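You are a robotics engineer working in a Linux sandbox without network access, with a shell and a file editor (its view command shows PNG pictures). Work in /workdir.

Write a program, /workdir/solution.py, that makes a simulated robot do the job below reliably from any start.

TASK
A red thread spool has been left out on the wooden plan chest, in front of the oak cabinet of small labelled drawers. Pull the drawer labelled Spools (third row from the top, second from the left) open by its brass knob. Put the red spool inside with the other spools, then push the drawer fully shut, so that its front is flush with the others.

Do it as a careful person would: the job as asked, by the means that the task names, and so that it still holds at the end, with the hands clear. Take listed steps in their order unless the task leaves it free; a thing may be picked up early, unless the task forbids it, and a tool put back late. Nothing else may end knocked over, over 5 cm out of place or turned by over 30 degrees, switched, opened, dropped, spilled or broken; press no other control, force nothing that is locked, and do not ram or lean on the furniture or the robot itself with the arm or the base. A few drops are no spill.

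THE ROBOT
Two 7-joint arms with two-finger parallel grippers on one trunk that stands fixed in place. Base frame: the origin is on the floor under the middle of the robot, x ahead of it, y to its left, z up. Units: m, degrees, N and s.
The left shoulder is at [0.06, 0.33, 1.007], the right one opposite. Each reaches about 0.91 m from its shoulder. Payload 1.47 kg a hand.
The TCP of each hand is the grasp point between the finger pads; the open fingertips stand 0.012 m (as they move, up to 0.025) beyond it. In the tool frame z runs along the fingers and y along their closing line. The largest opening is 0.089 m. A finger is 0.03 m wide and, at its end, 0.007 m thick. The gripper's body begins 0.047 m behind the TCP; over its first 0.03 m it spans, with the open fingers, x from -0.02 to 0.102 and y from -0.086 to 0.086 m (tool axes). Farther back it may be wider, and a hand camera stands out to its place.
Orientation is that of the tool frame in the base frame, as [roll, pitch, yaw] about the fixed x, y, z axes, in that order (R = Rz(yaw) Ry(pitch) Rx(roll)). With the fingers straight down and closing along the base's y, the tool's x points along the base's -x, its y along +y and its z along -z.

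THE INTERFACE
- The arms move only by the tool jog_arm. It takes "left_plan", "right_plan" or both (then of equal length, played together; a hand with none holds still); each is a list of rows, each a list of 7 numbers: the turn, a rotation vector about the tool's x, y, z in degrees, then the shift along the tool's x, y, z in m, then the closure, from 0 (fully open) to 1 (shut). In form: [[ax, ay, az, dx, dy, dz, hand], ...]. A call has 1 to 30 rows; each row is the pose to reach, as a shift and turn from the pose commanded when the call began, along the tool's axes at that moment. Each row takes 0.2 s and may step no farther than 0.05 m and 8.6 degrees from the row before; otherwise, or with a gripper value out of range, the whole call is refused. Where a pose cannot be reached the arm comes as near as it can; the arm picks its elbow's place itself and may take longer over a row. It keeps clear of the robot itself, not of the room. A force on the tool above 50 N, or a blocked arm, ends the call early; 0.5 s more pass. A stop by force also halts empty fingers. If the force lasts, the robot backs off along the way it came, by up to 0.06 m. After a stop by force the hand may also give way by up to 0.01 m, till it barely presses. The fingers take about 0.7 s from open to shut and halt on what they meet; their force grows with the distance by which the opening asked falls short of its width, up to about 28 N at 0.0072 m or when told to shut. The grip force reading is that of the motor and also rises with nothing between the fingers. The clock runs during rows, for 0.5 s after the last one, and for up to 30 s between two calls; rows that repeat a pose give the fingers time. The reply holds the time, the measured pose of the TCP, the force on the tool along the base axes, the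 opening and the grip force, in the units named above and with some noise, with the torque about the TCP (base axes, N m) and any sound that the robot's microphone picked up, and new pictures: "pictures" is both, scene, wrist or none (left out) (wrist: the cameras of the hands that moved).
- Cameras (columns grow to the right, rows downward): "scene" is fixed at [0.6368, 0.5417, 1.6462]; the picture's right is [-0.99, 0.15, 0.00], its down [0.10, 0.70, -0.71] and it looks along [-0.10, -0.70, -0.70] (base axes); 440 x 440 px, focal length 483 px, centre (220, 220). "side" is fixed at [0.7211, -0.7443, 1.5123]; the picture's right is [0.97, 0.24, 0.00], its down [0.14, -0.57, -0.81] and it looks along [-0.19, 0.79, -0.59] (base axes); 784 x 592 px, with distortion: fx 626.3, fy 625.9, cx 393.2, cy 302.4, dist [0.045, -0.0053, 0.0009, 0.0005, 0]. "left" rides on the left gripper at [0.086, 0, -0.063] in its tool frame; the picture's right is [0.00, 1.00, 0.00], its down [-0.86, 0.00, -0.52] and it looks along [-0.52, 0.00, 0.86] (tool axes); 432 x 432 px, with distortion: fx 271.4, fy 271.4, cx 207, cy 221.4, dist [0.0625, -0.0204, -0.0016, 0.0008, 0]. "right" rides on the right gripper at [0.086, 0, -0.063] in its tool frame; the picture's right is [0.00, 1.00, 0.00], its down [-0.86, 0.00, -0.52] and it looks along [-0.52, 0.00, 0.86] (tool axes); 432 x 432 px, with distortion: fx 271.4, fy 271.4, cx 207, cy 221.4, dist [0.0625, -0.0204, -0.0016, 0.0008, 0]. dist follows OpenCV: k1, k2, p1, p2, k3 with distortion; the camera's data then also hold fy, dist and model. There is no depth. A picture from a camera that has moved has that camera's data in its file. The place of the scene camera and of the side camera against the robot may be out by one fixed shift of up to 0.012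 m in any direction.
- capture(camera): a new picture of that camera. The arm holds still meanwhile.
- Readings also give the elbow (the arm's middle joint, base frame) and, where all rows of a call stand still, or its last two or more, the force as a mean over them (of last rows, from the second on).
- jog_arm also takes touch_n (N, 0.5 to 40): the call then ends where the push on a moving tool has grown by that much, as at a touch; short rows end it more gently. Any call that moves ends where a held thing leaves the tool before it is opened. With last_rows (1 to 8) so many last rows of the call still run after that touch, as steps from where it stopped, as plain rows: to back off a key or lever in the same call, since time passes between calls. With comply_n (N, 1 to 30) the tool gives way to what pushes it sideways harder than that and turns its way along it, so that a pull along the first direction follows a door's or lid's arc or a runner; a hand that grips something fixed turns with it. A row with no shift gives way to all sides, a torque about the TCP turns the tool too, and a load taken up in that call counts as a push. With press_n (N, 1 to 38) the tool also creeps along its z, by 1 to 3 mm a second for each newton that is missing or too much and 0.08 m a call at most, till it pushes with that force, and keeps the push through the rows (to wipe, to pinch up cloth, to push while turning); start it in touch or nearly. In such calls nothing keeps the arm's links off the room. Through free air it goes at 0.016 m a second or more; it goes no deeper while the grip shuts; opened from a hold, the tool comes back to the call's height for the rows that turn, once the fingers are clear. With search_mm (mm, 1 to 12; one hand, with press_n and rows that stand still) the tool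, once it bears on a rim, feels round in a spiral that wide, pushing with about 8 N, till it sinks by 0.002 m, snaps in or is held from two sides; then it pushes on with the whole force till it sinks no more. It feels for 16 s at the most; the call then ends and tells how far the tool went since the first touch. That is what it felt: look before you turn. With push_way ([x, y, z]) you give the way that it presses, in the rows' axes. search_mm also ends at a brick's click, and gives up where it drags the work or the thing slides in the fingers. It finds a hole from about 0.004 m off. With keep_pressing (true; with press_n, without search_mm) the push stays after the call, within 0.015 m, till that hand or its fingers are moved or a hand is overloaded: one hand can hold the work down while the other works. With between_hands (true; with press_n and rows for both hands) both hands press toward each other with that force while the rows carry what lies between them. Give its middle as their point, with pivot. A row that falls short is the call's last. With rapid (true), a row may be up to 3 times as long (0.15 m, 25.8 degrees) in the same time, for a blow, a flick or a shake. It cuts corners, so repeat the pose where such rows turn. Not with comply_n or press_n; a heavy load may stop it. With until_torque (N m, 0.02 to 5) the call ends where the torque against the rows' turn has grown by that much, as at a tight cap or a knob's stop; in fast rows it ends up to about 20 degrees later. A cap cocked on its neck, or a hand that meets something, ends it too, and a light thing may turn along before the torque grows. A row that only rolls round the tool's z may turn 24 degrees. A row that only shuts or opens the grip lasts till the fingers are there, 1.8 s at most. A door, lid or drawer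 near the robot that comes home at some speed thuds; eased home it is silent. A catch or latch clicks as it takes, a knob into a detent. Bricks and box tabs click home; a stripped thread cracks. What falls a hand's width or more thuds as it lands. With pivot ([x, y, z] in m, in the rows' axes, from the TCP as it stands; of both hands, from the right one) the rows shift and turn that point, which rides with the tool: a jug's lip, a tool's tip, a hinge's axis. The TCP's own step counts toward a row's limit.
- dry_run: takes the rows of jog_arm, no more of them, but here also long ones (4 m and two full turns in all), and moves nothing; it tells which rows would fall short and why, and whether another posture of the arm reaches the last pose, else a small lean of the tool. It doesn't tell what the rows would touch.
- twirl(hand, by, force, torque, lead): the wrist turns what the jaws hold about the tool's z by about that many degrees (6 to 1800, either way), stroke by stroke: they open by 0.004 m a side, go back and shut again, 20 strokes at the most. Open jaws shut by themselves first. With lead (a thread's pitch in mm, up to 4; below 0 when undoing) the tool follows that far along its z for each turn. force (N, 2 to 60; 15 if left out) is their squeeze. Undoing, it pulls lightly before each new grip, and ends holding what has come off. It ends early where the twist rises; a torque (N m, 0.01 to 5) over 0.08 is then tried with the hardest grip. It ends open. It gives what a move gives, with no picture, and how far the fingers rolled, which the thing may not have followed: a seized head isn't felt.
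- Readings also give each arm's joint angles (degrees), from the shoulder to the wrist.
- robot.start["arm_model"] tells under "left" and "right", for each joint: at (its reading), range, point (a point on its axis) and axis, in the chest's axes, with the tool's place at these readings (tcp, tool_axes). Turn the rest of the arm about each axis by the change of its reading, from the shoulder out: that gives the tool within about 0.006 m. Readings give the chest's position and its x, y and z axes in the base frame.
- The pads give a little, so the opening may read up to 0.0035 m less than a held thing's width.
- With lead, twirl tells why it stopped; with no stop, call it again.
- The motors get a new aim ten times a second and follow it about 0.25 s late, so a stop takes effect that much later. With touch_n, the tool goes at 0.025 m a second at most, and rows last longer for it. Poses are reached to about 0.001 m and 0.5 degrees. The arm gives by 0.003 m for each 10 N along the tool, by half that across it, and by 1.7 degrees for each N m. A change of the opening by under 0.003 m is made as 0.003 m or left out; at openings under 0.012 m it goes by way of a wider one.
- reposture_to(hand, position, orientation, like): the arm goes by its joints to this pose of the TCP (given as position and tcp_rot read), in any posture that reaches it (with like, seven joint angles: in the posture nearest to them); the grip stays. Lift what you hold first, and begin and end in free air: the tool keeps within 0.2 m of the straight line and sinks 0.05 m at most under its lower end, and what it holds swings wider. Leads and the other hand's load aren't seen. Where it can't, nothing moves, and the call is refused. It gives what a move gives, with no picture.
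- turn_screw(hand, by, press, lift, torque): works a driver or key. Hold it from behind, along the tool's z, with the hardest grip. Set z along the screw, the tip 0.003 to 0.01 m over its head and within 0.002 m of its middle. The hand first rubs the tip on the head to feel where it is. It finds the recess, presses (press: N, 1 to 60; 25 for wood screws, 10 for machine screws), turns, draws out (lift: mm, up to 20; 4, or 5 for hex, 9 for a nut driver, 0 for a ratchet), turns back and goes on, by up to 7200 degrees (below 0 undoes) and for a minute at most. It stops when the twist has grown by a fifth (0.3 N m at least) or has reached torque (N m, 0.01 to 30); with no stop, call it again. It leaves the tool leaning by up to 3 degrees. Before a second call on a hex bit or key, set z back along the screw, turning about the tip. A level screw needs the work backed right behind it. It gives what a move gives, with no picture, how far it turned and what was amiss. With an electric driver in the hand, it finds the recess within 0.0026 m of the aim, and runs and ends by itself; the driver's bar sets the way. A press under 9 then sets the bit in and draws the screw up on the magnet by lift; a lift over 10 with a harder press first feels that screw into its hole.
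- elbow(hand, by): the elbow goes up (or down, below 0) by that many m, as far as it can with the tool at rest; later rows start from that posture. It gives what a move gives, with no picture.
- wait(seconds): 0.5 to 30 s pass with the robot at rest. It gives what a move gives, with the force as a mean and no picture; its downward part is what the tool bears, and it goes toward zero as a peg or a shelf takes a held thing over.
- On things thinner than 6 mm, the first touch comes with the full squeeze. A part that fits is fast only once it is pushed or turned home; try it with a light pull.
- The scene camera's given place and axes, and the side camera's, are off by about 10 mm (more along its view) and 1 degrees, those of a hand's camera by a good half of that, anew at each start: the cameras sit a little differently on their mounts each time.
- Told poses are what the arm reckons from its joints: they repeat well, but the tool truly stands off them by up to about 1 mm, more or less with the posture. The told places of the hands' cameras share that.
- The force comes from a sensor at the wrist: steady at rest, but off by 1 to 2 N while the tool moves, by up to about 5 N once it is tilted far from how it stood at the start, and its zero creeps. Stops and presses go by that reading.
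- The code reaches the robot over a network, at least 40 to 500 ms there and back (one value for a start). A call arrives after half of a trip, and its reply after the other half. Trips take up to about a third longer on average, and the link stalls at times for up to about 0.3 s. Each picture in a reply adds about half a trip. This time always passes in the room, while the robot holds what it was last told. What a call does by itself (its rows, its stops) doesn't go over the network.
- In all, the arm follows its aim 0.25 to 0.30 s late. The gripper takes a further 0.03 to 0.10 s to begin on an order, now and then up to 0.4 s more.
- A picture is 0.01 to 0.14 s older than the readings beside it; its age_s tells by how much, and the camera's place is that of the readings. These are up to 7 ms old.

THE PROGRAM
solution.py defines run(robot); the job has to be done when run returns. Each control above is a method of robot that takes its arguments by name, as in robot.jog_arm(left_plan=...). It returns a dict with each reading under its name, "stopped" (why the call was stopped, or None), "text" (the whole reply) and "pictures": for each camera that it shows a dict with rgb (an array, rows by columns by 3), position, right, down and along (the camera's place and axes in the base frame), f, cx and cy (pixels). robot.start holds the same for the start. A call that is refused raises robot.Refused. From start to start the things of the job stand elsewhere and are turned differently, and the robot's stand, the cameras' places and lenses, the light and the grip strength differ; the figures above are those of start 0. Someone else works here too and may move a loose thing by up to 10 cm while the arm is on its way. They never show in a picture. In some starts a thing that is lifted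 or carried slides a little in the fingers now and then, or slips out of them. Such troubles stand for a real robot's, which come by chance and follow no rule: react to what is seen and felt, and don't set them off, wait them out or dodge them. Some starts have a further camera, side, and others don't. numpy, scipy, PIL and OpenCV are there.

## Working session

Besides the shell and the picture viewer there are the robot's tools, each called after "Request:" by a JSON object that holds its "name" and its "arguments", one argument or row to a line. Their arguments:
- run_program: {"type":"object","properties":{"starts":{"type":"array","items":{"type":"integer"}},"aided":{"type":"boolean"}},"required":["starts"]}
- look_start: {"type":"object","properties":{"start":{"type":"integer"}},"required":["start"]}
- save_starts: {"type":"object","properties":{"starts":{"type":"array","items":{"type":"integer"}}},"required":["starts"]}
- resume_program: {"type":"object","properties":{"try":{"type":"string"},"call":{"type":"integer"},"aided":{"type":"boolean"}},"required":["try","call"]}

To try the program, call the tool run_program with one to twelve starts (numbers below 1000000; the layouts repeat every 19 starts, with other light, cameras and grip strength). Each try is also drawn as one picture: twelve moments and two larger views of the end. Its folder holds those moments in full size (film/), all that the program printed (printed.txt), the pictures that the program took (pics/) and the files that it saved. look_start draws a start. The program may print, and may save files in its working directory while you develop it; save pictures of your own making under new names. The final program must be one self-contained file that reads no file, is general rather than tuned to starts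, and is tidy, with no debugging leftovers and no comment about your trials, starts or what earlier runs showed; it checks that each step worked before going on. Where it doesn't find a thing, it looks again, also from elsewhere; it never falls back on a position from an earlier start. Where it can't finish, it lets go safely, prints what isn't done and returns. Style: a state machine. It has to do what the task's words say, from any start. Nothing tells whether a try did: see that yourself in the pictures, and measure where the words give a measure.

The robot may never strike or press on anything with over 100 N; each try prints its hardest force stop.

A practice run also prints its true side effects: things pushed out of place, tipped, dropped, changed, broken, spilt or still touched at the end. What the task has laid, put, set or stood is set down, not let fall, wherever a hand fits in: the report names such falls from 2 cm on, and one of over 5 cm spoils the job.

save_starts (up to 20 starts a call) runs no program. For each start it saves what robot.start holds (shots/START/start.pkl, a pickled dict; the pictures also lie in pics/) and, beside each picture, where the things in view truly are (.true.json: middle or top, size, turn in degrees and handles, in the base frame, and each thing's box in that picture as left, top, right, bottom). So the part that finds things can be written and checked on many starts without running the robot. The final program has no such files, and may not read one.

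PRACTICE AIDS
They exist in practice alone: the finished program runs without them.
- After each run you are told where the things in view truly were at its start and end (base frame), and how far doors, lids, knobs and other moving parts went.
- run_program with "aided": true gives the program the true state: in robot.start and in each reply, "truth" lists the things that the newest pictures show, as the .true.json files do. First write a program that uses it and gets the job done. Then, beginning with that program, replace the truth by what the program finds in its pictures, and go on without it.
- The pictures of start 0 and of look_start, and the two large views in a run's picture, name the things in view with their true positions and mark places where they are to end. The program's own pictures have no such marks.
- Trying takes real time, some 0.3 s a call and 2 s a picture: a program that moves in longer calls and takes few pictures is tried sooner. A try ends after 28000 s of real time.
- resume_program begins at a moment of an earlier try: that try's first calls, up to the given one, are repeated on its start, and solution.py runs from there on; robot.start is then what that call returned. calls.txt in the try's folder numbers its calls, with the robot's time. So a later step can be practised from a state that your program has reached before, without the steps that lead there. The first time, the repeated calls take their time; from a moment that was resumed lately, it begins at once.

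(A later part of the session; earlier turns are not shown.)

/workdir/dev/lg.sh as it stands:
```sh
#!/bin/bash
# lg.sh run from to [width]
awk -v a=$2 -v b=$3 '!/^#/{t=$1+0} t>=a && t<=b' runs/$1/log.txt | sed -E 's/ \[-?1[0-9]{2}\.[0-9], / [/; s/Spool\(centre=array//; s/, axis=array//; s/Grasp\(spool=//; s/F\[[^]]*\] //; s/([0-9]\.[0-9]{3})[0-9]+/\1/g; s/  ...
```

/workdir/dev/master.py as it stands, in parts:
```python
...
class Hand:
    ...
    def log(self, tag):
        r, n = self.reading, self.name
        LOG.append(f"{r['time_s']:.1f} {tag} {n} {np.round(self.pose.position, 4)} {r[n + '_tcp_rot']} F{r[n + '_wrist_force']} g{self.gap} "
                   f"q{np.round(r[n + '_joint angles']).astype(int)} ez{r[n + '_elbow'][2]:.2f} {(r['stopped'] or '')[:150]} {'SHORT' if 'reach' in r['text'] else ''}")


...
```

```bash
cd /workdir && dev/lg.sh 011_start302 150 260 190 | head -70
```

```text
151.6 jog right [-0.363 -0.269 -0.128] [-62.1, -3.1] g0.065 q[-58 -64 116 156 19 -26 70] ez1.11 
# truth [-0.188 -0.277 -0.19 ] yaw -7.0 tilt 90
# seen ([-0.189, -0.278, -0.189 ])([0., 1., 0.])) 0.938
153.7 jog right [-0.256 -0.274 -0.153 ] [-62.0, -3.1] g0.065 q[-84 -69 120 139 10 -32 68] ez1.09 
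# truth [-0.188 -0.277 -0.19 ] yaw -7.0 tilt 90
# seen ([-0.189, -0.279, -0.189 ])([0.156, 0.987, 0. ])) 0.906
155.5 grip right [-0.256 -0.274 -0.152] [-62.0, -3.1] g0.047 q[-84 -69 120 139 10 -32 68] ez1.09 
156.5 jog right [-0.256 -0.276 -0.154] [-62.0, -3.1] g0.047 q[-84 -69 120 140 10 -33 68] ez1.08 
161.8 jog right [-0.217 -0.278 -0.174] [-62.0, -3.1] g0.047 q[-92 -74 122 131 9 -33 69] ez1.06 
163.4 grip right [-0.217 -0.278 -0.174] [-62.0, -3.2] g0.035 q[-92 -74 122 131 9 -33 69] ez1.06 
164.4 jog right [-0.216 -0.278 -0.166] [-61.6, -2.6] g0.035 q[-92 -72 121 132 8 -32 68] ez1.07 
# truth [-0.186 -0.279 -0.182 ] yaw -4.0 tilt 90
167.5 jog right [-0.091 -0.309 -0.166] [-62.4, 0.4] g0.035 q[-117 -74 123 108 -3 -34 66] ez1.06 
# truth [-0.061 -0.309 -0.183 ] yaw -1.0 tilt 91
169.4 jog right [-0.041 -0.309 -0.171] [-62.0, 0.8] g0.035 q[-126 -77 125 95 -7 -28 66] ez1.04 
# truth [-0.012 -0.31 -0.189] yaw -2.0 tilt 91
170.9 jog right [-0.041 -0.309 -0.171] [-62.2, 0.6] g0.035 q[-126 -77 125 95 -6 -28 66] ez1.04 stopped in row 4 (right hand): the force on the tool changed by as much as was asked; the comma
# above 0.003
172.3 grip right [-0.041 -0.309 -0.171] [-62.0, -0.7] g0.042 q[-126 -76 126 95 -6 -28 66] ez1.05 
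173.7 grip right [-0.041 -0.309 -0.171] [-62.0, -0.7] g0.048 q[-126 -76 126 95 -6 -28 66] ez1.05 
175.2 jog right [-0.081 -0.309 -0.150] [-62.0, -0.7] g0.048 q[-119 -72 124 107 -6 -32 66] ez1.07 
176.8 jog right [-0.190 -0.310 -0.123] [-61.9, -0.7] g0.048 q[-100 -64 118 133 -1 -39 64] ez1.11 
179.0 jog right [-0.240 -0.307 0.099] [-79.7, 1.3] g0.048 q[-70 -53 88 147 3 -35 52] ez1.18 
181.8 rep right [-0.424 -0.552 0.174 ] [-25.1, -0.1] g0.048 q[-18 -46 4 139 10 63 -17] ez1.25 
182.8 jog right [-0.424 -0.552 0.174] [-25.0, -0.2] g0.048 q[-18 -46 5 139 10 63 -17] ez1.25 
# open_drawer
185.1 jog left [-0.320 -0.000 0.150] [-29.9, -15.0] g0.088 q[ -9 -26 25 130 14 44 -6] ez1.29 
188.1 rep left [-0.357 0.000 0.099] [-79.9, 0.5] g0.088 q[ 43 -4 8 161 56 -66 -18] ez1.30 
189.0 jog left [-0.356 -0.000 0.100] [-79.9, 0.8] g0.088 q[ 43 -4 8 161 56 -66 -18] ez1.30 
191.2 jog left [-0.149 0.002 0.01 ] [-80.4, -0.1] g0.088 q[ 30 35 -6 126 28 -62 -6] ez1.22 
# truth [-0.013 -0.31 -0.19 ] yaw -1.0 tilt 90
# opening 0.000
193.0 grip left [-0.149 0.001 0.010] [-80.2, -2.5] g0.044 q[ 31 35 -6 126 29 -62 -6] ez1.22 
194.3 jog left [-0.071 -0.000 -0.038] [-80.1, 1.5] g0.044 q[ 27 50 -8 106 26 -56 -5] ez1.15 
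196.9 jog left [-0.030 0. -0.037] [-80.1, 1.0] g0.044 q[ 26 55 -8 96 25 -51 -5] ez1.13 
198.5 grip left [-0.030 -0.000 -0.037] [-80.0, -1.2] g0.021 q[ 26 55 -9 96 25 -50 -5] ez1.13 
205.1 jog left [-0.176 -0.000 -0.037] [-79.9, -0.2] g0.021 q[ 30 40 -5 129 28 -69 -2] ez1.20 
208.5 jog left [-0.237 -0.000 -0.038 ] [-80.0, 0.1] g0.021 q[ 33 37 -2 140 31 -77 0] ez1.21 
210.8 grip left [-0.237 -0.000 -0.038 ] [-80.0, 0.1] g0.045 q[ 33 37 -2 140 31 -77 0] ez1.21 
212.6 jog left [-0.295 0.000 -0.039] [-80.0, 0.2] g0.045 q[ 35 34 1 150 36 -84 2] ez1.22 
# open_drawer
214.2 grip left [-0.295 0.000 -0.039] [-80.0, 0.2] g0.088 q[ 35 34 1 150 36 -84 2] ez1.22 
216.0 jog left [-0.357 -0.000 0.099] [-80.0, 0.2] g0.088 q[ 42 -3 8 161 56 -66 -18] ez1.30 
# truth [-0.013 -0.31 -0.19 ] yaw -1.0 tilt 90
# truth [-0.111 0.000 -0.05 ] yaw 67.0 tilt 0
# truth [-0.109 0.043 -0.05 ] yaw 117.0 tilt 0
# truth [-0.065 -0.000 -0.05 ] yaw -162.0 tilt 0
# truth [-0.064 0.040 -0.05 ] yaw 0.0 tilt 0
# truth [-0.062 -0.043 -0.05 ] yaw -173.0 tilt 0
# opening 0.206
# inspect_drawer
219.1 rep left [-0.299 0.000 0.155] [-30.1, -20.0] g0.088 q[ 11 -20 6 127 5 43 -5] ez1.30 
220.1 jog left [-0.300 -0.001 0.155 ] [-30.0, -20.0] g0.088 q[ 11 -20 6 127 5 43 -5] ez1.30 
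221.8 jog left [-0.170 0.000 0.084 ] [-34.8, -19.7] g0.088 q[ 10 5 4 116 6 25 -10] ez1.29 
# truth [-0.013 -0.31 -0.19 ] yaw -1.0 tilt 90
# truth [-0.156 0.000 -0.05 ] yaw 83.0 tilt 0
# truth [-0.153 0.041 -0.05 ] yaw -127.0 tilt 0
# truth [-0.156 -0.042 -0.05 ] yaw 62.0 tilt 0
# truth [-0.111 0.000 -0.05 ] yaw 67.0 tilt 0
# truth [-0.109 0.043 -0.05 ] yaw 117.0 tilt 0
# truth [-0.065 -0.000 -0.05 ] yaw -162.0 tilt 0
# truth [-0.064 0.040 -0.05 ] yaw 0.0 tilt 0
# truth [-0.062 -0.043 -0.05 ] yaw -173.0 tilt 0
# tops 8 
223.2 jog left [-0.160 -0.03 0.085] [-35.2, -24.9] g0.088 q[ 10 8 7 112 10 26 -16] ez1.29 
# truth [-0.013 -0.31 -0.19 ] yaw -1.0 tilt 90
# truth [-0.156 -0.042 -0.05 ] yaw 62.0 tilt 0
# truth [-0.156 0.000 -0.05 ] yaw 83.0 tilt 0
# truth [-0.111 0.000 -0.05 ] yaw 67.0 tilt 0
# truth [-0.153 0.041 -0.05 ] yaw -127.0 tilt 0
```

```bash
cd /workdir && dev/lg.sh 011_start302 223 300 170 | grep -v 'truth.*-0.05 ' | head -60
```

```text
223.2 jog left [-0.160 -0.03 0.085] [-35.2, -24.9] g0.088 q[ 10 8 7 112 10 26 -16] ez1.29 
# truth [-0.013 -0.31 -0.19 ] yaw -1.0 tilt 90
# tops 8 
# search_table
226.6 jog left [-0.423 0.207 0.174] [-24.9, -0.1] g0.088 q[ -4 -46 -4 139 0 63 -8] ez1.25 
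228.2 grip right [-0.424 -0.552 0.173] [-25.0, -0.1] g0.088 q[-18 -46 5 139 10 63 -17] ez1.25 
230.3 jog right [-0.326 -0.361 0.099] [-36.7, 17.8] g0.088 q[ -3 -28 21 145 22 26 -16] ez1.29 
# truth [-0.013 -0.31 -0.19 ] yaw -1.0 tilt 90
# seen ([-0.019, -0.312 , -0.189 ])([-0.052, 0.998, 0. ])) 0.812
# choose_grasp
# pick_up
# ([-0.019, -0.312 , -0.189 ])([-0.052, 0.998, 0. ])), azimuth=3.000, lean=62, width=0.036, fit=Fit(depth=0.004, play=0.03)) 0.013
233.5 rep right [-0.234 -0.323 0.100] [-79.7, 3.3] g0.088 q[ 25 11 10 142 38 -58 -18] ez1.28 
234.5 jog right [-0.233 -0.323 0.099] [-80.2, 1.9] g0.088 q[ 24 12 10 142 38 -59 -18] ez1.28 
235.8 grip right [-0.233 -0.323 0.099] [-80.2, 2.0] g0.065 q[ 24 12 10 142 38 -59 -18] ez1.28 
238.0 jog right [-0.183 -0.321 -0.127] [-62.0, 3.4] g0.065 q[ 22 43 8 127 29 -55 -11] ez1.19 
# truth [-0.013 -0.31 -0.19 ] yaw -1.0 tilt 90
# seen None 0.665
# search_table
240.1 jog right [-0.223 -0.323 -0.106] [-62.0, 3.4] g0.065 q[ 23 36 9 136 32 -58 -10] ez1.21 
241.7 jog right [-0.331 -0.329 -0.080] [-62.0, 3.4] g0.065 q[ 27 25 15 156 40 -66 -5] ez1.25 
243.7 jog right [-0.381 -0.330 0.100] [-80.1, 3.1] g0.065 q[ 34 -7 21 164 57 -65 -17] ez1.30 
245.2 grip right [-0.381 -0.330 0.099 ] [-80.1, 3.1] g0.088 q[ 34 -6 21 164 57 -66 -17] ez1.30 
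247.8 rep right [-0.242 -0.369 0.100] [-37.1, 14.3] g0.088 q[-11 -12 24 132 13 22 -10] ez1.30 
248.7 jog right [-0.243 -0.368 0.099] [-36.7, 14.8] g0.088 q[-11 -12 25 132 11 23 -8] ez1.30 
# truth [-0.013 -0.31 -0.19 ] yaw -1.0 tilt 90
# seen None 0.662
250.5 jog right [-0.326 -0.362 0.099] [-37.3, 17.3] g0.088 q[ -4 -29 22 146 23 26 -17] ez1.29 
# truth [-0.013 -0.31 -0.19 ] yaw -1.0 tilt 90
# seen ([-0.018, -0.310, -0.189 ])([-0.207, 0.978, 0. ])) 0.805
# choose_grasp
# pick_up
# ([-0.018, -0.310, -0.189 ])([-0., 1., 0.])), azimuth=-8.171e-14, lean=62, width=0.036, fit=Fit(depth=0.004, play=0.03)) 0.012
253.8 rep right [-0.233 -0.309 0.099] [-80.1, 0.6] g0.088 q[ -2 19 44 136 46 -67 -31] ez1.27 
254.8 jog right [-0.233 -0.311 0.099] [-80.1, 0.6] g0.088 q[ -2 19 44 136 46 -66 -31] ez1.27 
256.2 grip right [-0.233 -0.311 0.099] [-80.1, 0.6] g0.065 q[ -2 19 44 136 46 -66 -31] ez1.27 
258.4 jog right [-0.184 -0.309 -0.127] [-61.9, -0.2] g0.065 q[ 4 50 33 121 38 -64 -32] ez1.16 
# truth [-0.013 -0.31 -0.19 ] yaw -1.0 tilt 90
# seen ([-0.022, -0.308, -0.189 ])([-0.207, 0.978, 0. ])) 0.650
260.4 jog right [-0.077 -0.307 -0.153] [-61.9, 0.3] g0.065 q[ 8 62 27 95 39 -50 -40] ez1.10 
# truth [-0.013 -0.31 -0.19 ] yaw -1.0 tilt 90
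# seen None 0.662
# search_table
262.4 jog right [-0.118 -0.307 -0.132] [-61.9, 0.3] g0.065 q[ 5 56 31 106 38 -56 -38] ez1.14 
264.0 jog right [-0.225 -0.307 -0.106 ] [-61.9, 0.3] g0.065 q[ 2 45 37 130 41 -68 -30] ez1.18 
266.2 jog right [-0.276 -0.308 0.1 ] [-79.7, -1.0] g0.065 q[ -1 13 47 143 50 -67 -28] ez1.28 
267.6 grip right [-0.275 -0.308 0.099] [-80.1, -2.5] g0.088 q[ -1 14 47 143 50 -68 -27] ez1.28 
270.2 rep right [-0.244 -0.366 0.100] [-37.1, 14.6] g0.088 q[-14 -13 28 132 14 23 -10] ez1.30 
271.2 jog right [-0.245 -0.367 0.099] [-37.0, 15.1] g0.088 q[-14 -13 28 132 14 23 -11] ez1.30 
# truth [-0.013 -0.31 -0.19 ] yaw -1.0 tilt 90
# seen None 0.656
272.9 jog right [-0.325 -0.361 0.100] [-36.9, 17.5] g0.088 q[ -5 -29 22 145 24 27 -17] ez1.29 
# truth [-0.013 -0.31 -0.19 ] yaw -1.0 tilt 90
# seen ([-0.019, -0.310, -0.189 ])([-0.207, 0.978, 0. ])) 0.804
# choose_grasp
# pick_up
# ([-0.019, -0.310, -0.189 ])([-0., 1., 0.])), azimuth=-2.486e-14, lean=62, width=0.036, fit=Fit(depth=0.004, play=0.03)) 0.012
276.2 rep right [-0.233 -0.311 0.099] [-79.7, -0.1] g0.088 q[ -2 18 43 136 46 -66 -31] ez1.27 
277.2 jog right [-0.233 -0.310 0.100] [-80.4, 0.6] g0.088 q[ -1 19 43 136 46 -67 -31] ez1.27 
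278.9 grip right [-0.233 -0.310 0.099] [-80.4, 0.6] g0.065 q[ -1 19 43 136 46 -67 -31] ez1.27 
```

```bash
cd /workdir && cat dev/rv.py; cat dev/mont.py; ls runs/011_start302/pics | sed -n 1,200p | grep png | tr '\n' ' ' | cut -c1-1500; cat dev/off3.py
```

```text
import sys,re,glob,numpy as np
sys.path.insert(0,'/workdir/dev'); sys.path.insert(0,'/workdir')
from solution import *
from geo import load
np.set_printoptions(precision=4, suppress=True, linewidth=200, legacy='1.25')
def views(d):
    L=open(d+'/log.txt').read().split('\n'); i=[k for k,l in enumerate(L) if l.startswith('# cab')][0]
    m=re.match(r'# cab \[(.*?)\] (\S+)',L[i]); fr=Frame(); fr.set(np.array(m.group(1).split(),float),math.radians(float(m.group(2))))
    M=np.array(eval(re.search(r'\[\[.*\]\]',L[i+1]).group(0)))
    return [(f.split('/')[-1][:-4],View(load(f),M[int('right' in f)],fr)) for f in sorted(glob.glob(d+'/pics/*t.png'))]
if __name__=='__main__':
  for d in sys.argv[1:]:
    ref=None; print(d)
    for n,v in views(d)[6:]:
        if 'left' not in n: continue
        T=np.array(find_tops(v,0.206))
        if len(T)<2: continue
        if ref is None: ref=T
        D=T[:,None,:2]-ref[None,:,:2]; k=np.linalg.norm(D,axis=2).argmin(1); D=D[np.arange(len(T)),k]
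        print('  ',n,v.pose.position.round(3),len(T),np.median(D,0)*1000)
import sys, cv2, numpy as np
def mont(files, out, cols=3, size=None, flip=True):
    ims=[]
    for f in files:
        im=cv2.imread(f)
        if flip and ('left' in f or 'right' in f): im=im[::-1,::-1].copy()
        s=size or 432
        k=s/max(im.shape[:2]); im=cv2.resize(im,None,fx=k,fy=k,interpolation=cv2.INTER_CUBIC if k>1 else cv2.INTER_AREA)
        c=np.zeros((s,s,3),np.uint8); c[:im.shape[0],:im.shape[1]]=im[:s,:s]
        t=f.split('/'); cv2.putText(c,(t[1][-10:]+' ' if len(t)>2 else '')+t[-1][:-4],(4,16),0,0.5,(0,255,0),1)
        ims.append(c)
    while len(ims)%cols: ims.append(np.zeros_like(ims[0]))
    cv2.imwrite(out,np.vstack([np.hstack(ims[i:i+cols]) for i in range(0,len(ims),cols)]))
if __name__=='__main__':
    mont(sys.argv[4:],sys.argv[1],int(sys.argv[2]),int(sys.argv[3]))
000_left.png 000_right.png 000_scene.png 000_side.png 003_right.png 007_left.png 013_left.png 016_left.png 024_right.png 029_right.png 032_right.png 049_right.png 055_right.png 058_right.png 073_left.png 075_left.png 085_right.png 091_right.png 093_right.png 109_right.png 115_right.png 117_right.png 125_right.png 127_right.png 129_right.png 144_left.png 157_left.png 162_left.png 164_left.png 168_right.png 174_right.png 182_right.png 184_right.png 189_right.png 191_right.png 199_right.png 201_right.png 207_right.png 209_right.png 217_right.png 219_right.png 224_right.png 232_right.png 234_right.png 239_right.png 247_right.png 249_right.png 255_right.png 262_right.png 264_right.png 270_right.png 277_right.png 279_right.png 285_right.png 292_right.png 294_right.png 300_right.png 307_right.png 309_right.png 315_right.png 322_right.png 324_right.png 329_right.png 337_right.png 339_right.png 344_right.png 352_right.png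 354_right.png 359_right.png 367_right.png 369_right.png 374_right.png 381_right.png 383_right.png 389_right.png 396_right.png 398_right.png 403_right.png 411_right.png 413_right.png 418_right.png 425_right.png 427_right.png 433_right.png 440_right.png 442_right.png 447_right.png 455_right.png 457_right.png 462_right.png 469_right.png 471_right.png 477_right.png 484_right.png 486_right.png 491_right.png 493_right.png 500_right.png 503_right.png 508_right.png 
import sys, time, glob, pickle, json; sys.path.insert(0,'/workdir')
import solution as so
from solution import *
np.set_printoptions(precision=3, suppress=True, linewidth=200, legacy='1.25')
class R: start=pickle.load(open('shots/0/start.pkl','rb'))
tops=[np.array([x,y,-0.032]) for x,y in [(-0.1535,0.0415),(-0.1095,0.0435),(-0.1565,-0.0415),(-0.1565,0.0005),(-0.0645,0.0405),(-0.1115,0.0005),(-0.0655,-0.0005),(-0.0630,-0.0435)]]
cache={}; fg=so.find_gap
def cached(h,g,o,t):
    k=(tuple(h.frame.origin),g.lean,g.width,bool(g.spool.axis[2]))
    if k not in cache: cache[k]=fg(h,g,o,t); pass
    return cache[k]
so.find_gap=cached
def job(K):
    j=Job(R); j.cabinet.frame.set([K[0]+0.021,K[1],0.943],0); j.tops=tops; j.opening=0.2055; return j
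def desc(p):
    if p is None: return 'NONE'
    return f"{p.hand.name[0]}{'IN' if p.drop.spool.centre[2]>FLOOR else 'ho'} l{p.grasp.lean} t{p.grasp.azimuth-p.hand.azimuth_to(p.grasp.spool.centre):.0f} w{p.grasp.width*1000:.0f}"+(f" via{p.route[-3].position[:2]}" if p.drop.spool.centre[2]>FLOOR else '')
if __name__=='__main__':
  for K in [(0.854,0.123),(0.804,0.073),(0.804,0.173)]:
    j=job(K); print(K)
    for xy in [(-0.15,-0.21),(-0.085,-0.323),(-0.166,-0.323),(-0.04,-0.31),(-0.04,-0.40),(-0.03,-0.24),(-0.26,-0.35),(-0.12,-0.12),(-0.12,0.14)]:
        t=time.time(); j.spool=Spool(np.array([*xy,TABLE+0.018]),UP); print('  ',xy,desc(next(filter(None,j.plans()),None)),round(time.time()-t,1))
```

```bash
cd /workdir && python3 dev/mont.py pics/m302.png 3 432 runs/011_start302/pics/{168,174,182,184,189,191}_right.png
```

```text
(no output)
```

View /workdir/pics/m302.png

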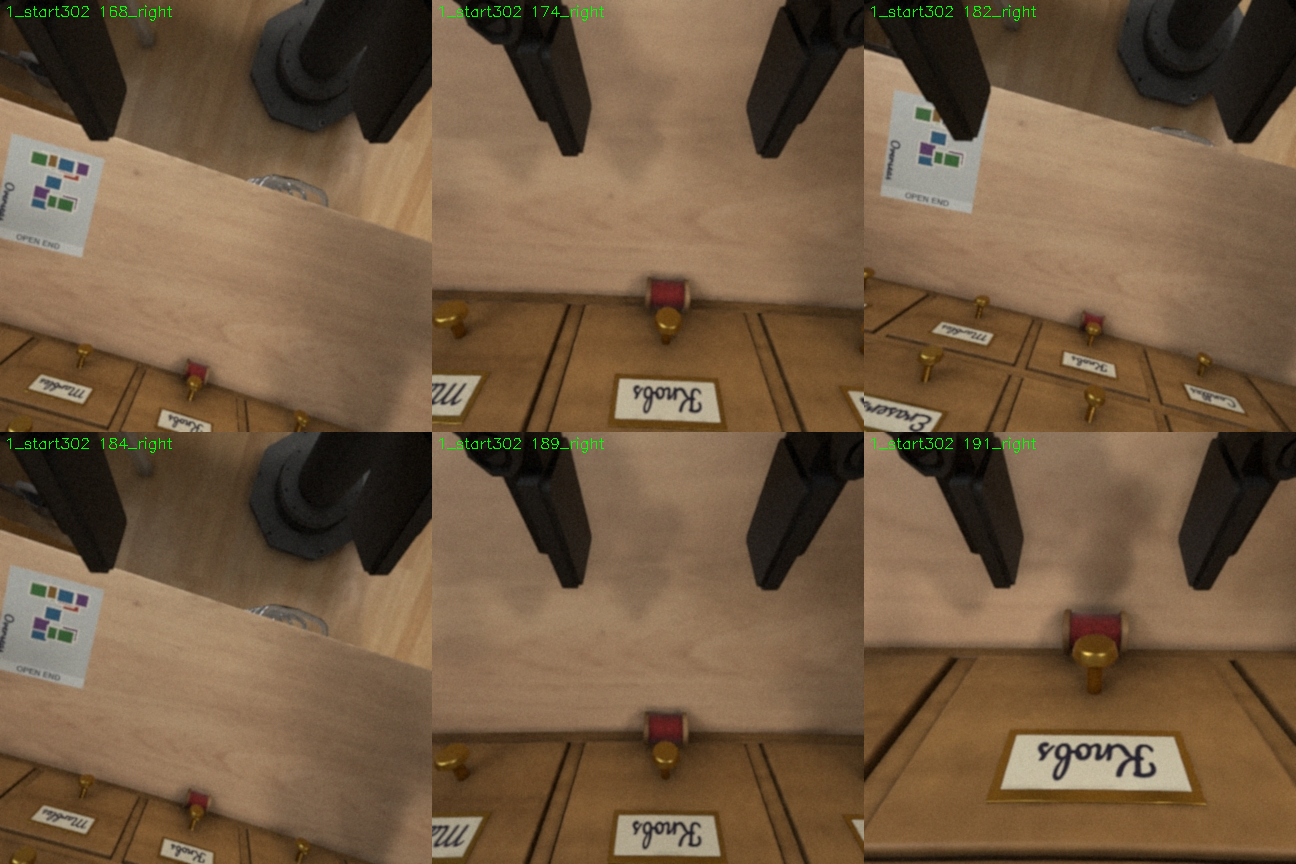

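```bash
cd /workdir && ls runs/011_start307; cat runs/011_start307/printed.txt; grep -n "take_again" runs/011_start307/log.txt; awk '/slipped/{f=1} f' runs/011_start307/log.txt | sed -E 's/ \[-?1[0-9]{2}\.[0-9], / [/; s/Spool\(centre=array//; s/, axis=array//; s/Grasp\(spool=//; s/ +/ /g' | cut -c1-140 | head -90
```

```text
calls.txt
film
film.png
log.txt
pics
printed.txt
solution.py
staged
r took [-0.087 -0.325 -0.185] up az 11 lean 35 (0.004, 0.03)
l took [-0.147 -0.222 -0.185] up az -25 lean 30 (0.004, 0.03)
carry: the spool has slipped out of the fingers
l took [-0.111 -0.016 -0.05 ] up az -90 lean 30 (0.004, 0.006)
Done: the red spool is in the Spools drawer, and the drawer is shut.
168:# take_again
# the spool has slipped out of the fingers
135.7 jog left [-0.1156 -0.0089 0.0715] [-24.0, -76.7] F[0.1, 0.4, -0.1] g0.0 q[-19 45 53 66 -16 69 -53] ez1.19 
137.5 jog left [-0.1343 0.0723 0.1208] [-24.0, -76.7] F[0.0, -0.1, 0.1] g0.0 q[-31 39 58 69 -12 75 -58] ez1.22 
138.9 jog left [-0.1462 0.1202 0.121 ] [-24.0, -76.7] F[0.3, 0.5, 0.0] g0.0 q[-39 36 60 74 -9 75 -63] ez1.23 
# check_drawer
140.9 grip left [-0.1461 0.1202 0.1212] [-24.0, -76.7] F[0.0, 0.1, -0.2] g0.0888 q[-39 36 60 74 -9 75 -63] ez1.23 
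144.3 jog left [-0.1694 0.0001 0.0853] [-35.0, -20.2] F[0.0, 0.2, -0.1] g0.0888 q[-26 11 46 112 -16 26 10] ez1.29 
# truth [-0.1121 -0.0176 -0.0497] yaw -32.0 tilt 0
# truth [-0.1571 -0.0006 -0.0497] yaw 83.0 tilt 0
# truth [-0.154 0.0404 -0.0497] yaw -127.0 tilt 0
# truth [-0.1581 -0.0436 -0.0497] yaw 62.0 tilt 0
# truth [-0.1141 0.0114 -0.0497] yaw 80.0 tilt 0
# truth [-0.111 0.0424 -0.0497] yaw 118.0 tilt 0
# truth [-0.0661 -0.0016 -0.0497] yaw -162.0 tilt 0
# truth [-0.066 0.0394 -0.0497] yaw 0.0 tilt 0
# truth [-0.0641 -0.0446 -0.0497] yaw -173.0 tilt 0
# tops 9 [(0.81, 0.86), (0.69, 0.47), (0.64, 0.42), (0.21, -0.04), (0.17, -0.04)] red 0.06938855
# gap ([-0.1114, -0.0165, -0.05 ])([0., 0., 1.])), azimuth=-90, lean=30, width=0.028, fit=Fit(depth=0.004, play=0.006)) 0.001482964962121942
# gap ([-0.1114, -0.0265, -0.05 ])([0., 0., 1.])), azimuth=-85, lean=30, width=0.028, fit=Fit(depth=0.004, play=0.006)) 0.005280665327294742
# take_again
149.8 jog left [-0.1146 -0.009 0.0707] [-29.9, -69.6] F[0.6, -0.2, 0.0] g0.0888 q[-27 43 58 76 -14 58 -47] ez1.20 
151.6 grip left [-0.1146 -0.0089 0.071 ] [-29.8, -69.6] F[0.5, 0.2, -0.2] g0.0344 q[-27 43 58 76 -14 58 -47] ez1.20 
153.6 jog left [-0.1113 -0.0082 0.0147] [-29.9, -90.0] F[0.5, 0.1, -0.2] g0.0344 q[-22 55 58 65 -17 69 -68] ez1.15 
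159.5 jog left [-0.1111 -0.0091 -0.0306] [-30.0, -90.2] F[0.2, 0.2, -0.1] g0.0344 q[-23 57 57 70 -18 62 -69] ez1.14 
161.1 grip left [-0.1111 -0.0092 -0.0303] [-30.0, -90.2] F[0.4, 0.2, 0.3] g0.0279 q[-23 57 57 70 -18 62 -69] ez1.14 
# carry
162.9 jog left [-0.1112 -0.0087 0.015 ] [-30.0, -89.9] F[0.2, 0.3, -0.2] g0.0279 q[-22 55 58 65 -16 68 -68] ez1.15 
# truth [-0.1111 -0.0166 -0.0037] yaw -31.0 tilt 0
# truth [-0.1121 0.0124 -0.0497] yaw 81.0 tilt 0
# truth [-0.0661 -0.0016 -0.0497] yaw -162.0 tilt 0
# truth [-0.1571 -0.0006 -0.0497] yaw 83.0 tilt 0
# truth [-0.111 0.0424 -0.0497] yaw 118.0 tilt 0
# truth [-0.1581 -0.0436 -0.0497] yaw 62.0 tilt 0
# truth [-0.0641 -0.0446 -0.0497] yaw -173.0 tilt 0
164.5 jog left [-0.1119 -0.0184 0.0155] [-30.0, -84.9] F[0.3, -0.1, -0.3] g0.0279 q[-23 54 59 69 -18 64 -62] ez1.16 
# truth [-0.1111 -0.0266 -0.0037] yaw -26.0 tilt 0
# truth [-0.1121 0.0124 -0.0497] yaw 81.0 tilt 0
# truth [-0.0661 -0.0016 -0.0497] yaw -162.0 tilt 0
# truth [-0.1571 -0.0006 -0.0497] yaw 83.0 tilt 0
# truth [-0.1581 -0.0436 -0.0497] yaw 62.0 tilt 0
# truth [-0.0641 -0.0446 -0.0497] yaw -173.0 tilt 0
# truth [-0.111 0.0424 -0.0497] yaw 118.0 tilt 0
# truth [-0.154 0.0404 -0.0497] yaw -127.0 tilt 0
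168.2 jog left [-0.1123 -0.0194 -0.0167] [-30.1, -85.2] F[0.2, 0.2, -0.3] g0.0279 q[-24 55 58 73 -18 59 -63] ez1.15 
172.5 jog left [-0.1123 -0.0182 -0.0305] [-30.0, -84.9] F[0.5, 0.2, 0.5] g0.0279 q[-24 56 57 74 -18 58 -63] ez1.15 stopped in row 18 (left h
# above 0.0010179699356139757
174.2 grip left [-0.1123 -0.0182 -0.0304] [-30.0, -84.9] F[0.3, 0.4, -0.5] g0.0344 q[-24 56 57 74 -18 58 -63] ez1.15 
177.3 jog left [-0.112 -0.0191 0.0153] [-30.0, -84.9] F[0.1, 0.3, -0.2] g0.0344 q[-23 53 58 69 -17 64 -62] ez1.16 
179.3 jog left [-0.1151 -0.019 0.0517] [-30.1, -64.9] F[0.2, 0.0, 0.0] g0.0344 q[-26 41 56 82 -14 51 -42] ez1.21 
180.7 jog left [-0.1547 -0.0202 0.0902] [-30.1, -64.9] F[0.3, 0.3, -0.4] g0.0344 q[-34 33 62 90 -9 51 -42] ez1.24 
# check_drawer
182.6 grip left [-0.1545 -0.0203 0.0903] [-30.1, -65.0] F[0.4, 0.2, -0.3] g0.0888 q[-34 33 62 90 -9 51 -42] ez1.24 
185.6 jog left [-0.1701 0.0009 0.0856] [-34.9, -19.9] F[0.4, 0.1, 0.1] g0.0888 q[-27 11 48 112 -16 26 10] ez1.29 
# truth [-0.1121 -0.0266 -0.0497] yaw -26.0 tilt 0
# truth [-0.1571 -0.0006 -0.0497] yaw 83.0 tilt 0
# truth [-0.154 0.0404 -0.0497] yaw -127.0 tilt 0
# truth [-0.1581 -0.0436 -0.0497] yaw 62.0 tilt 0
# truth [-0.1121 0.0124 -0.0497] yaw 81.0 tilt 0
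# truth [-0.111 0.0424 -0.0497] yaw 118.0 tilt 0
# truth [-0.0661 -0.0016 -0.0497] yaw -162.0 tilt 0
# truth [-0.066 0.0394 -0.0497] yaw 0.0 tilt 0
# truth [-0.0641 -0.0446 -0.0497] yaw -173.0 tilt 0
# tops 9 [(0.84, 0.78), (0.72, 0.47), (0.65, 0.42), (0.2, -0.02), (0.18, -0.04)] red 0.0724228
# shut_drawer
188.1 jog left [-0.321 -0.0002 0.1505] [-30.4, -15.3] F[0.4, 0.1, -0.1] g0.0888 q[-21 -27 41 127 20 44 -5] ez1.29 
191.3 rep left [-0.3572 0.0003 0.1001] [-79.7, 0.0] F[1.2, 0.1, 0.3] g0.0888 q[ 38 3 19 152 63 -68 -23] ez1.30 
192.5 jog left [-0.3571 -0.0002 0.0998] [-80.2, 0.7] F[1.2, 0.3, 0.2] g0.0888 q[ 38 4 19 152 63 -69 -22] ez1.30 
193.8 jog left [-0.356 -0.0003 0.0996] [-80.2, 0.8] F[1.0, 0.1, 0.4] g0.0888 q[ 38 4 19 152 62 -69 -22] ez1.30 
# truth [-0.1121 -0.0266 -0.0497] yaw -26.0 tilt 0
# truth [-0.1121 0.0124 -0.0497] yaw 81.0 tilt 0
# truth [-0.111 0.0424 -0.0497] yaw 118.0 tilt 0
# truth [-0.0661 -0.0016 -0.0497] yaw -162.0 tilt 0
# truth [-0.066 0.0394 -0.0497] yaw 0.0 tilt 0
# truth [-0.0641 -0.0446 -0.0497] yaw -173.0 tilt 0
# opening 0.2059670577059104
196.3 grip left [-0.3558 -0.0002 0.0997] [-80.2, -0.5] F[1.0, 0.4, 0.4] g0.0 q[ 38 4 19 152 63 -69 -22] ez1.30 
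198.3 jog left [-0.2817 0.0005 -0.0383] [-80.0, -0.7] F[1.6, 0.1, 0.8] g0.0 q[ 33 37 10 140 42 -82 -6] ez1.21 
205.1 jog left [-0.1372 0. -0.0389] [-79.9, -1.1] F[-5.4, 1.6, 0.9] g0.0 q[ 29 46 3 114 34 -65 -13] ez1.17 
209.3 jog left [-0.0608 -0. -0.0385] [-80.0, 2.0] F[-4.7, 1.5, 1.6] g0.0 q[ 27 54 0 97 32 -54 -15] ez1.14 
213.2 jog left [-0.0523 0.0001 -0.0385] [-80.2, 2.2] F[0.0, 0.6, 1.0] g0.0 q[ 27 55 -1 95 33 -54 -15] ez1.13 stopped in row 15 (left hand): 
214.9 jog left [-0.0978 -0.0008 -0.0387] [-79.7, -1.1] F[1.7, 0.5, 0.3] g0.0 q[ 28 50 1 106 33 -59 -14] ez1.16 
# shut_drawer
217.0 grip left [-0.0976 -0.0007 -0.0388] [-79.7, -1.2] F[1.7, 0.4, 0.5] g0.0888 q[ 28 50 1 106 33 -59 -14] ez1.16 
218.6 jog left [-0.1521 0.0003 0.0113] [-80.1, -0.9] F[1.2, 0.1, 0.4] g0.0888 q[ 30 37 2 120 37 -62 -15] ez1.21 
# truth [ 0.0949 -0.0267 -0.0497] yaw -26.0 tilt 0
# opening 0.0005914370466134633
220.8 jog left [-0.2507 -0.0005 0.0766] [-80.1, -0.7] F[1.5, 0.3, 0.4] g0.0888 q[ 35 17 7 139 48 -64 -20] ez1.27 
```

```bash
cd /workdir && grep "truth" runs/011_start301/log.txt | grep -v -- "-0.05 " | sed -n '12,16p;$p'; cat dev/summ.py; cat dev/geo.py | head -30
```

```text
# truth [-0.1516 -0.201  -0.1763] yaw 1.0 tilt 1
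# truth [-0.1516 -0.201  -0.1833] yaw 2.0 tilt 0
# truth [-0.1516 -0.201  -0.1833] yaw 2.0 tilt 0
# truth [-0.1516 -0.201  -0.1833] yaw 2.0 tilt 0
# truth [-0.1516 -0.201  -0.1753] yaw 2.0 tilt 0
# truth [-0.1078  0.0691 -0.1833] yaw 25.0 tilt 0
import sys,re,glob,numpy as np
for d in sorted(sum((glob.glob(f'/workdir/runs/{a}_start*') for a in sys.argv[1:]),[])):
    L=open(d+'/log.txt').read().split('\n')
    g=lambda p:[m for l in L for m in re.findall(p,l)]
    cab=g(r'# cab (\[.*?\] \S+)'); seen=[float(x) for x in g(r'# seen Spool.* (\S+)$')]; no=[round(float(x),2) for x in g(r'# seen None (\S+)$')]
    op=[round(float(x)*1000,1) for x in g(r'# opening (\S+)')]; ab=[round(float(x)*1000,1) for x in g(r'# above (\S+)')]
    tops=[]
    for l in L:
        if l.startswith('# tops'):
            n=int(l.split()[2]); v=eval(re.search(r'\[.*\]',l).group(0)); tops.append(f"{n}({v[n-7][0] if 0<=n-7<len(v) else '?'}/{v[n-6][0] if 0<=n-6<len(v) else '-'})"+(' red%.2f'%float(l.split()[-1]) if 'red' in l else ''))
    q=np.array([[int(x) for x in m.split()] for m in g(r'q\[([-\d ]+)\]')])
    F=np.array([eval(m) for m in g(r' F(\[.*?\])')])
    print(d.split('/')[-1],cab[0] if cab else '', 'seen',round(min(seen or [0]),2),no,'op',op,'ab',ab,' '.join(tops),'gap',[round(float(x)*1000,1) for x in g(r'# gap .* (\S+)$')],'q357',np.abs(q).max(0)[[2,4,6]],'ez',min(g(r'ez(\S+)')),'F',np.abs(F).max(),'short',len(g('SHORT')))
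import numpy as np, cv2, pickle, json
from scipy.spatial.transform import Rotation as Rot
def proj(pic, X):
    X=np.asarray(X,float); d=X-np.array(pic['position'])
    z=d@np.array(pic['along']); x=d@np.array(pic['right'])/z; y=d@np.array(pic['down'])/z
    k1,k2,p1,p2,k3=pic.get('dist',np.zeros(5))
    r2=x*x+y*y; g=1+k1*r2+k2*r2*r2+k3*r2**3
    return np.stack([pic['f']*(x*g+2*p1*x*y+p2*(r2+2*x*x))+pic['cx'], pic.get('fy',pic['f'])*(y*g+p1*(r2+2*y*y)+2*p2*x*y)+pic['cy']],-1)
def ortho(pic,o,a,b,ar,br,res):
    A,B=np.meshgrid(np.arange(ar[0],ar[1],res),np.arange(br[0],br[1],res))
    uv=proj(pic,np.array(o)+A[...,None]*np.array(a)+B[...,None]*np.array(b)).astype(np.float32)
    return cv2.remap(pic['rgb'],uv[...,0],uv[...,1],cv2.INTER_CUBIC)
def grid(im,ar,br,res,st=0.02):
    im=im.copy()
    for v in np.arange(np.ceil(ar[0]/st)*st,ar[1],st):
        u=int(round((v-ar[0])/res)); im[::4,min(u,im.shape[1]-1)]=(0,255,0); cv2.putText(im,'%d'%round(v*1000),(u-10,12),0,0.35,(255,255,0))
    for v in np.arange(np.ceil(br[0]/st)*st,br[1],st):
        u=int(round((v-br[0])/res)); im[min(u,im.shape[0]-1),::4]=(0,255,0); cv2.putText(im,'%d'%round(v*1000),(0,u),0,0.35,(255,255,0))
    return im
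def load(png):
    p=json.load(open(png[:-4]+'.json')); p={k:(np.array(v) if isinstance(v,list) else v) for k,v in p.items()}
    p['rgb']=cv2.imread(png)[:,:,::-1].copy(); return p
```

```bash
cd /workdir && cat > dev/err.py <<'E'
import sys,re,glob,numpy as np
np.set_printoptions(precision=1, suppress=True, linewidth=200, legacy='1.25')
for d in sorted(sum((glob.glob(f'/workdir/runs/{a}_start*') for a in sys.argv[1:]),[])):
    L=open(d+'/log.txt').read().split('\n'); out={'left':[],'right':[]}; T=[]; last=None
    for l in L:
        if not l.startswith('#'):
            T=[]; m=re.match(r'\S+ \S+ (\S+) \[(.*?)\]',l); 
            if m: last=(m.group(1),np.array(m.group(2).split(),float))
        elif l.startswith('# truth'): T.append(np.array(re.search(r'\[(.*?)\]',l).group(1).split(),float))
        elif l.startswith('# seen Spool') and T:
            c=np.array(eval(re.search(r'\[.*?\]',l).group(0))); t=min(T,key=lambda t:np.linalg.norm(t-c))
            if np.linalg.norm(last[1]-c)<0.09: out[last[0]].append((c-t)*1000)
    M=[l for l in L if l.startswith('# [[')]
    print(d[-12:],*(f"{k[0]} {np.median(v,0) if v else ''} n{len(v)}" for k,v in out.items()), 'mounts', (np.array(eval(re.search(r'\[\[.*\]\]',M[0]).group(0)))[:,:3]*1000).ravel() if M else '')
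E
python3 dev/err.py 010 011
```

```text
010_start200 l [ 0.3  0.9 -1.6] n1 r [ 0.6 -1.2 -1.6] n1 mounts [  0.7   5.3  -5.1   9.3  -5.5 -10.5]
010_start201 l [-1.1  0.3 -0.9] n2 r [ 0.2 -1.9 -1.4] n1 mounts [ 1.2  4.7 -4.3  1.9  1.8  5. ]
010_start202 l [ 0.8  1.  -0.3] n2 r [-0.6  0.1 -0.3] n2 mounts [-4.7 -2.1  5.9 -5.4  2.4 -1.3]
010_start203 l [ 0.1  1.3 -1.5] n2 r [ 1.6  1.6 -1. ] n1 mounts [ 3.  -5.4 -7.6  2.7 -5.  -6.4]
010_start204 l [ 0.1 -0.1 -1.2] n1 r [ 1.8  0.8 -1.2] n1 mounts [ -2.    0.  -14.8   0.2   0.4  -0.5]
010_start205 l [-0.5  4.2 -1.4] n1 r  n0 mounts [ 4.1  3.4 -2.7  2.  -3.  -2.8]
010_start206 l [ 0.  -1.3 -1.3] n1 r [-0.5  2.6 -1.3] n2 mounts [ 0.9  7.2 -6.9 -2.6 -8.8 -8.7]
010_start207 l [ 2.2  0.3 -0.2] n1 r  n0 mounts [  2.8  -0.9 -16.1  -2.8  -4.5  12.3]
011_start300 l [ 0.1  1.1 -1.9] n4 r [-0.5  1.5 -0.9] n3 mounts [-4.7  0.8 -4.9  0.7 -2.7  4.4]
011_start301 l [-1.7  1.5 -1.7] n1 r [ 2.3 -2.1 -1.7] n1 mounts [-1.7 -0.9 -2.5 -2.8 -0.6 -2.9]
011_start302 l  n0 r [-0.7 -1.5  1. ] n4 mounts [ 5.8  5.  13.7  5.8 -1.4  3.8]
011_start303 l  n0 r [-0.6  1.8 -0.6] n1 mounts [ -1.6  -4.   -3.6   1.6   2.4 -11.9]
011_start304 l  n0 r  n0 mounts [ 2.9 -0.6 16.9  4.5  3.1  0.1]
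011_start305 l [ 0.3 -2.1  1.8] n1 r [-0.9 -0.2  1.8] n1 mounts [ 0.3 -0.7 -5.2 -1.1  0.7  3.4]
011_start306 l [ 1.1  3.4 -1.9] n2 r  n0 mounts [-1.6  3.7  2.1  3.  -1.8 -5.6]
011_start307 l [ 1.4  1.6 -0.3] n1 r [-0.9 -1.7 -0.3] n1 mounts [-4.2  4.8 -8.3  6.2 -1.3  9.7]
011_start308 l [1.5 0.7 1.1] n3 r [0.  0.5 0.6] n2 mounts [ 0.2  1.5 11.3 -2.3  5.1 -1.9]
011_start309 l [ 0.5 -0.5 -0.5] n1 r [-0.3 -1.7 -0.5] n2 mounts [-9.6  1.5 -2.3 -1.5  3.2  0.5]
```

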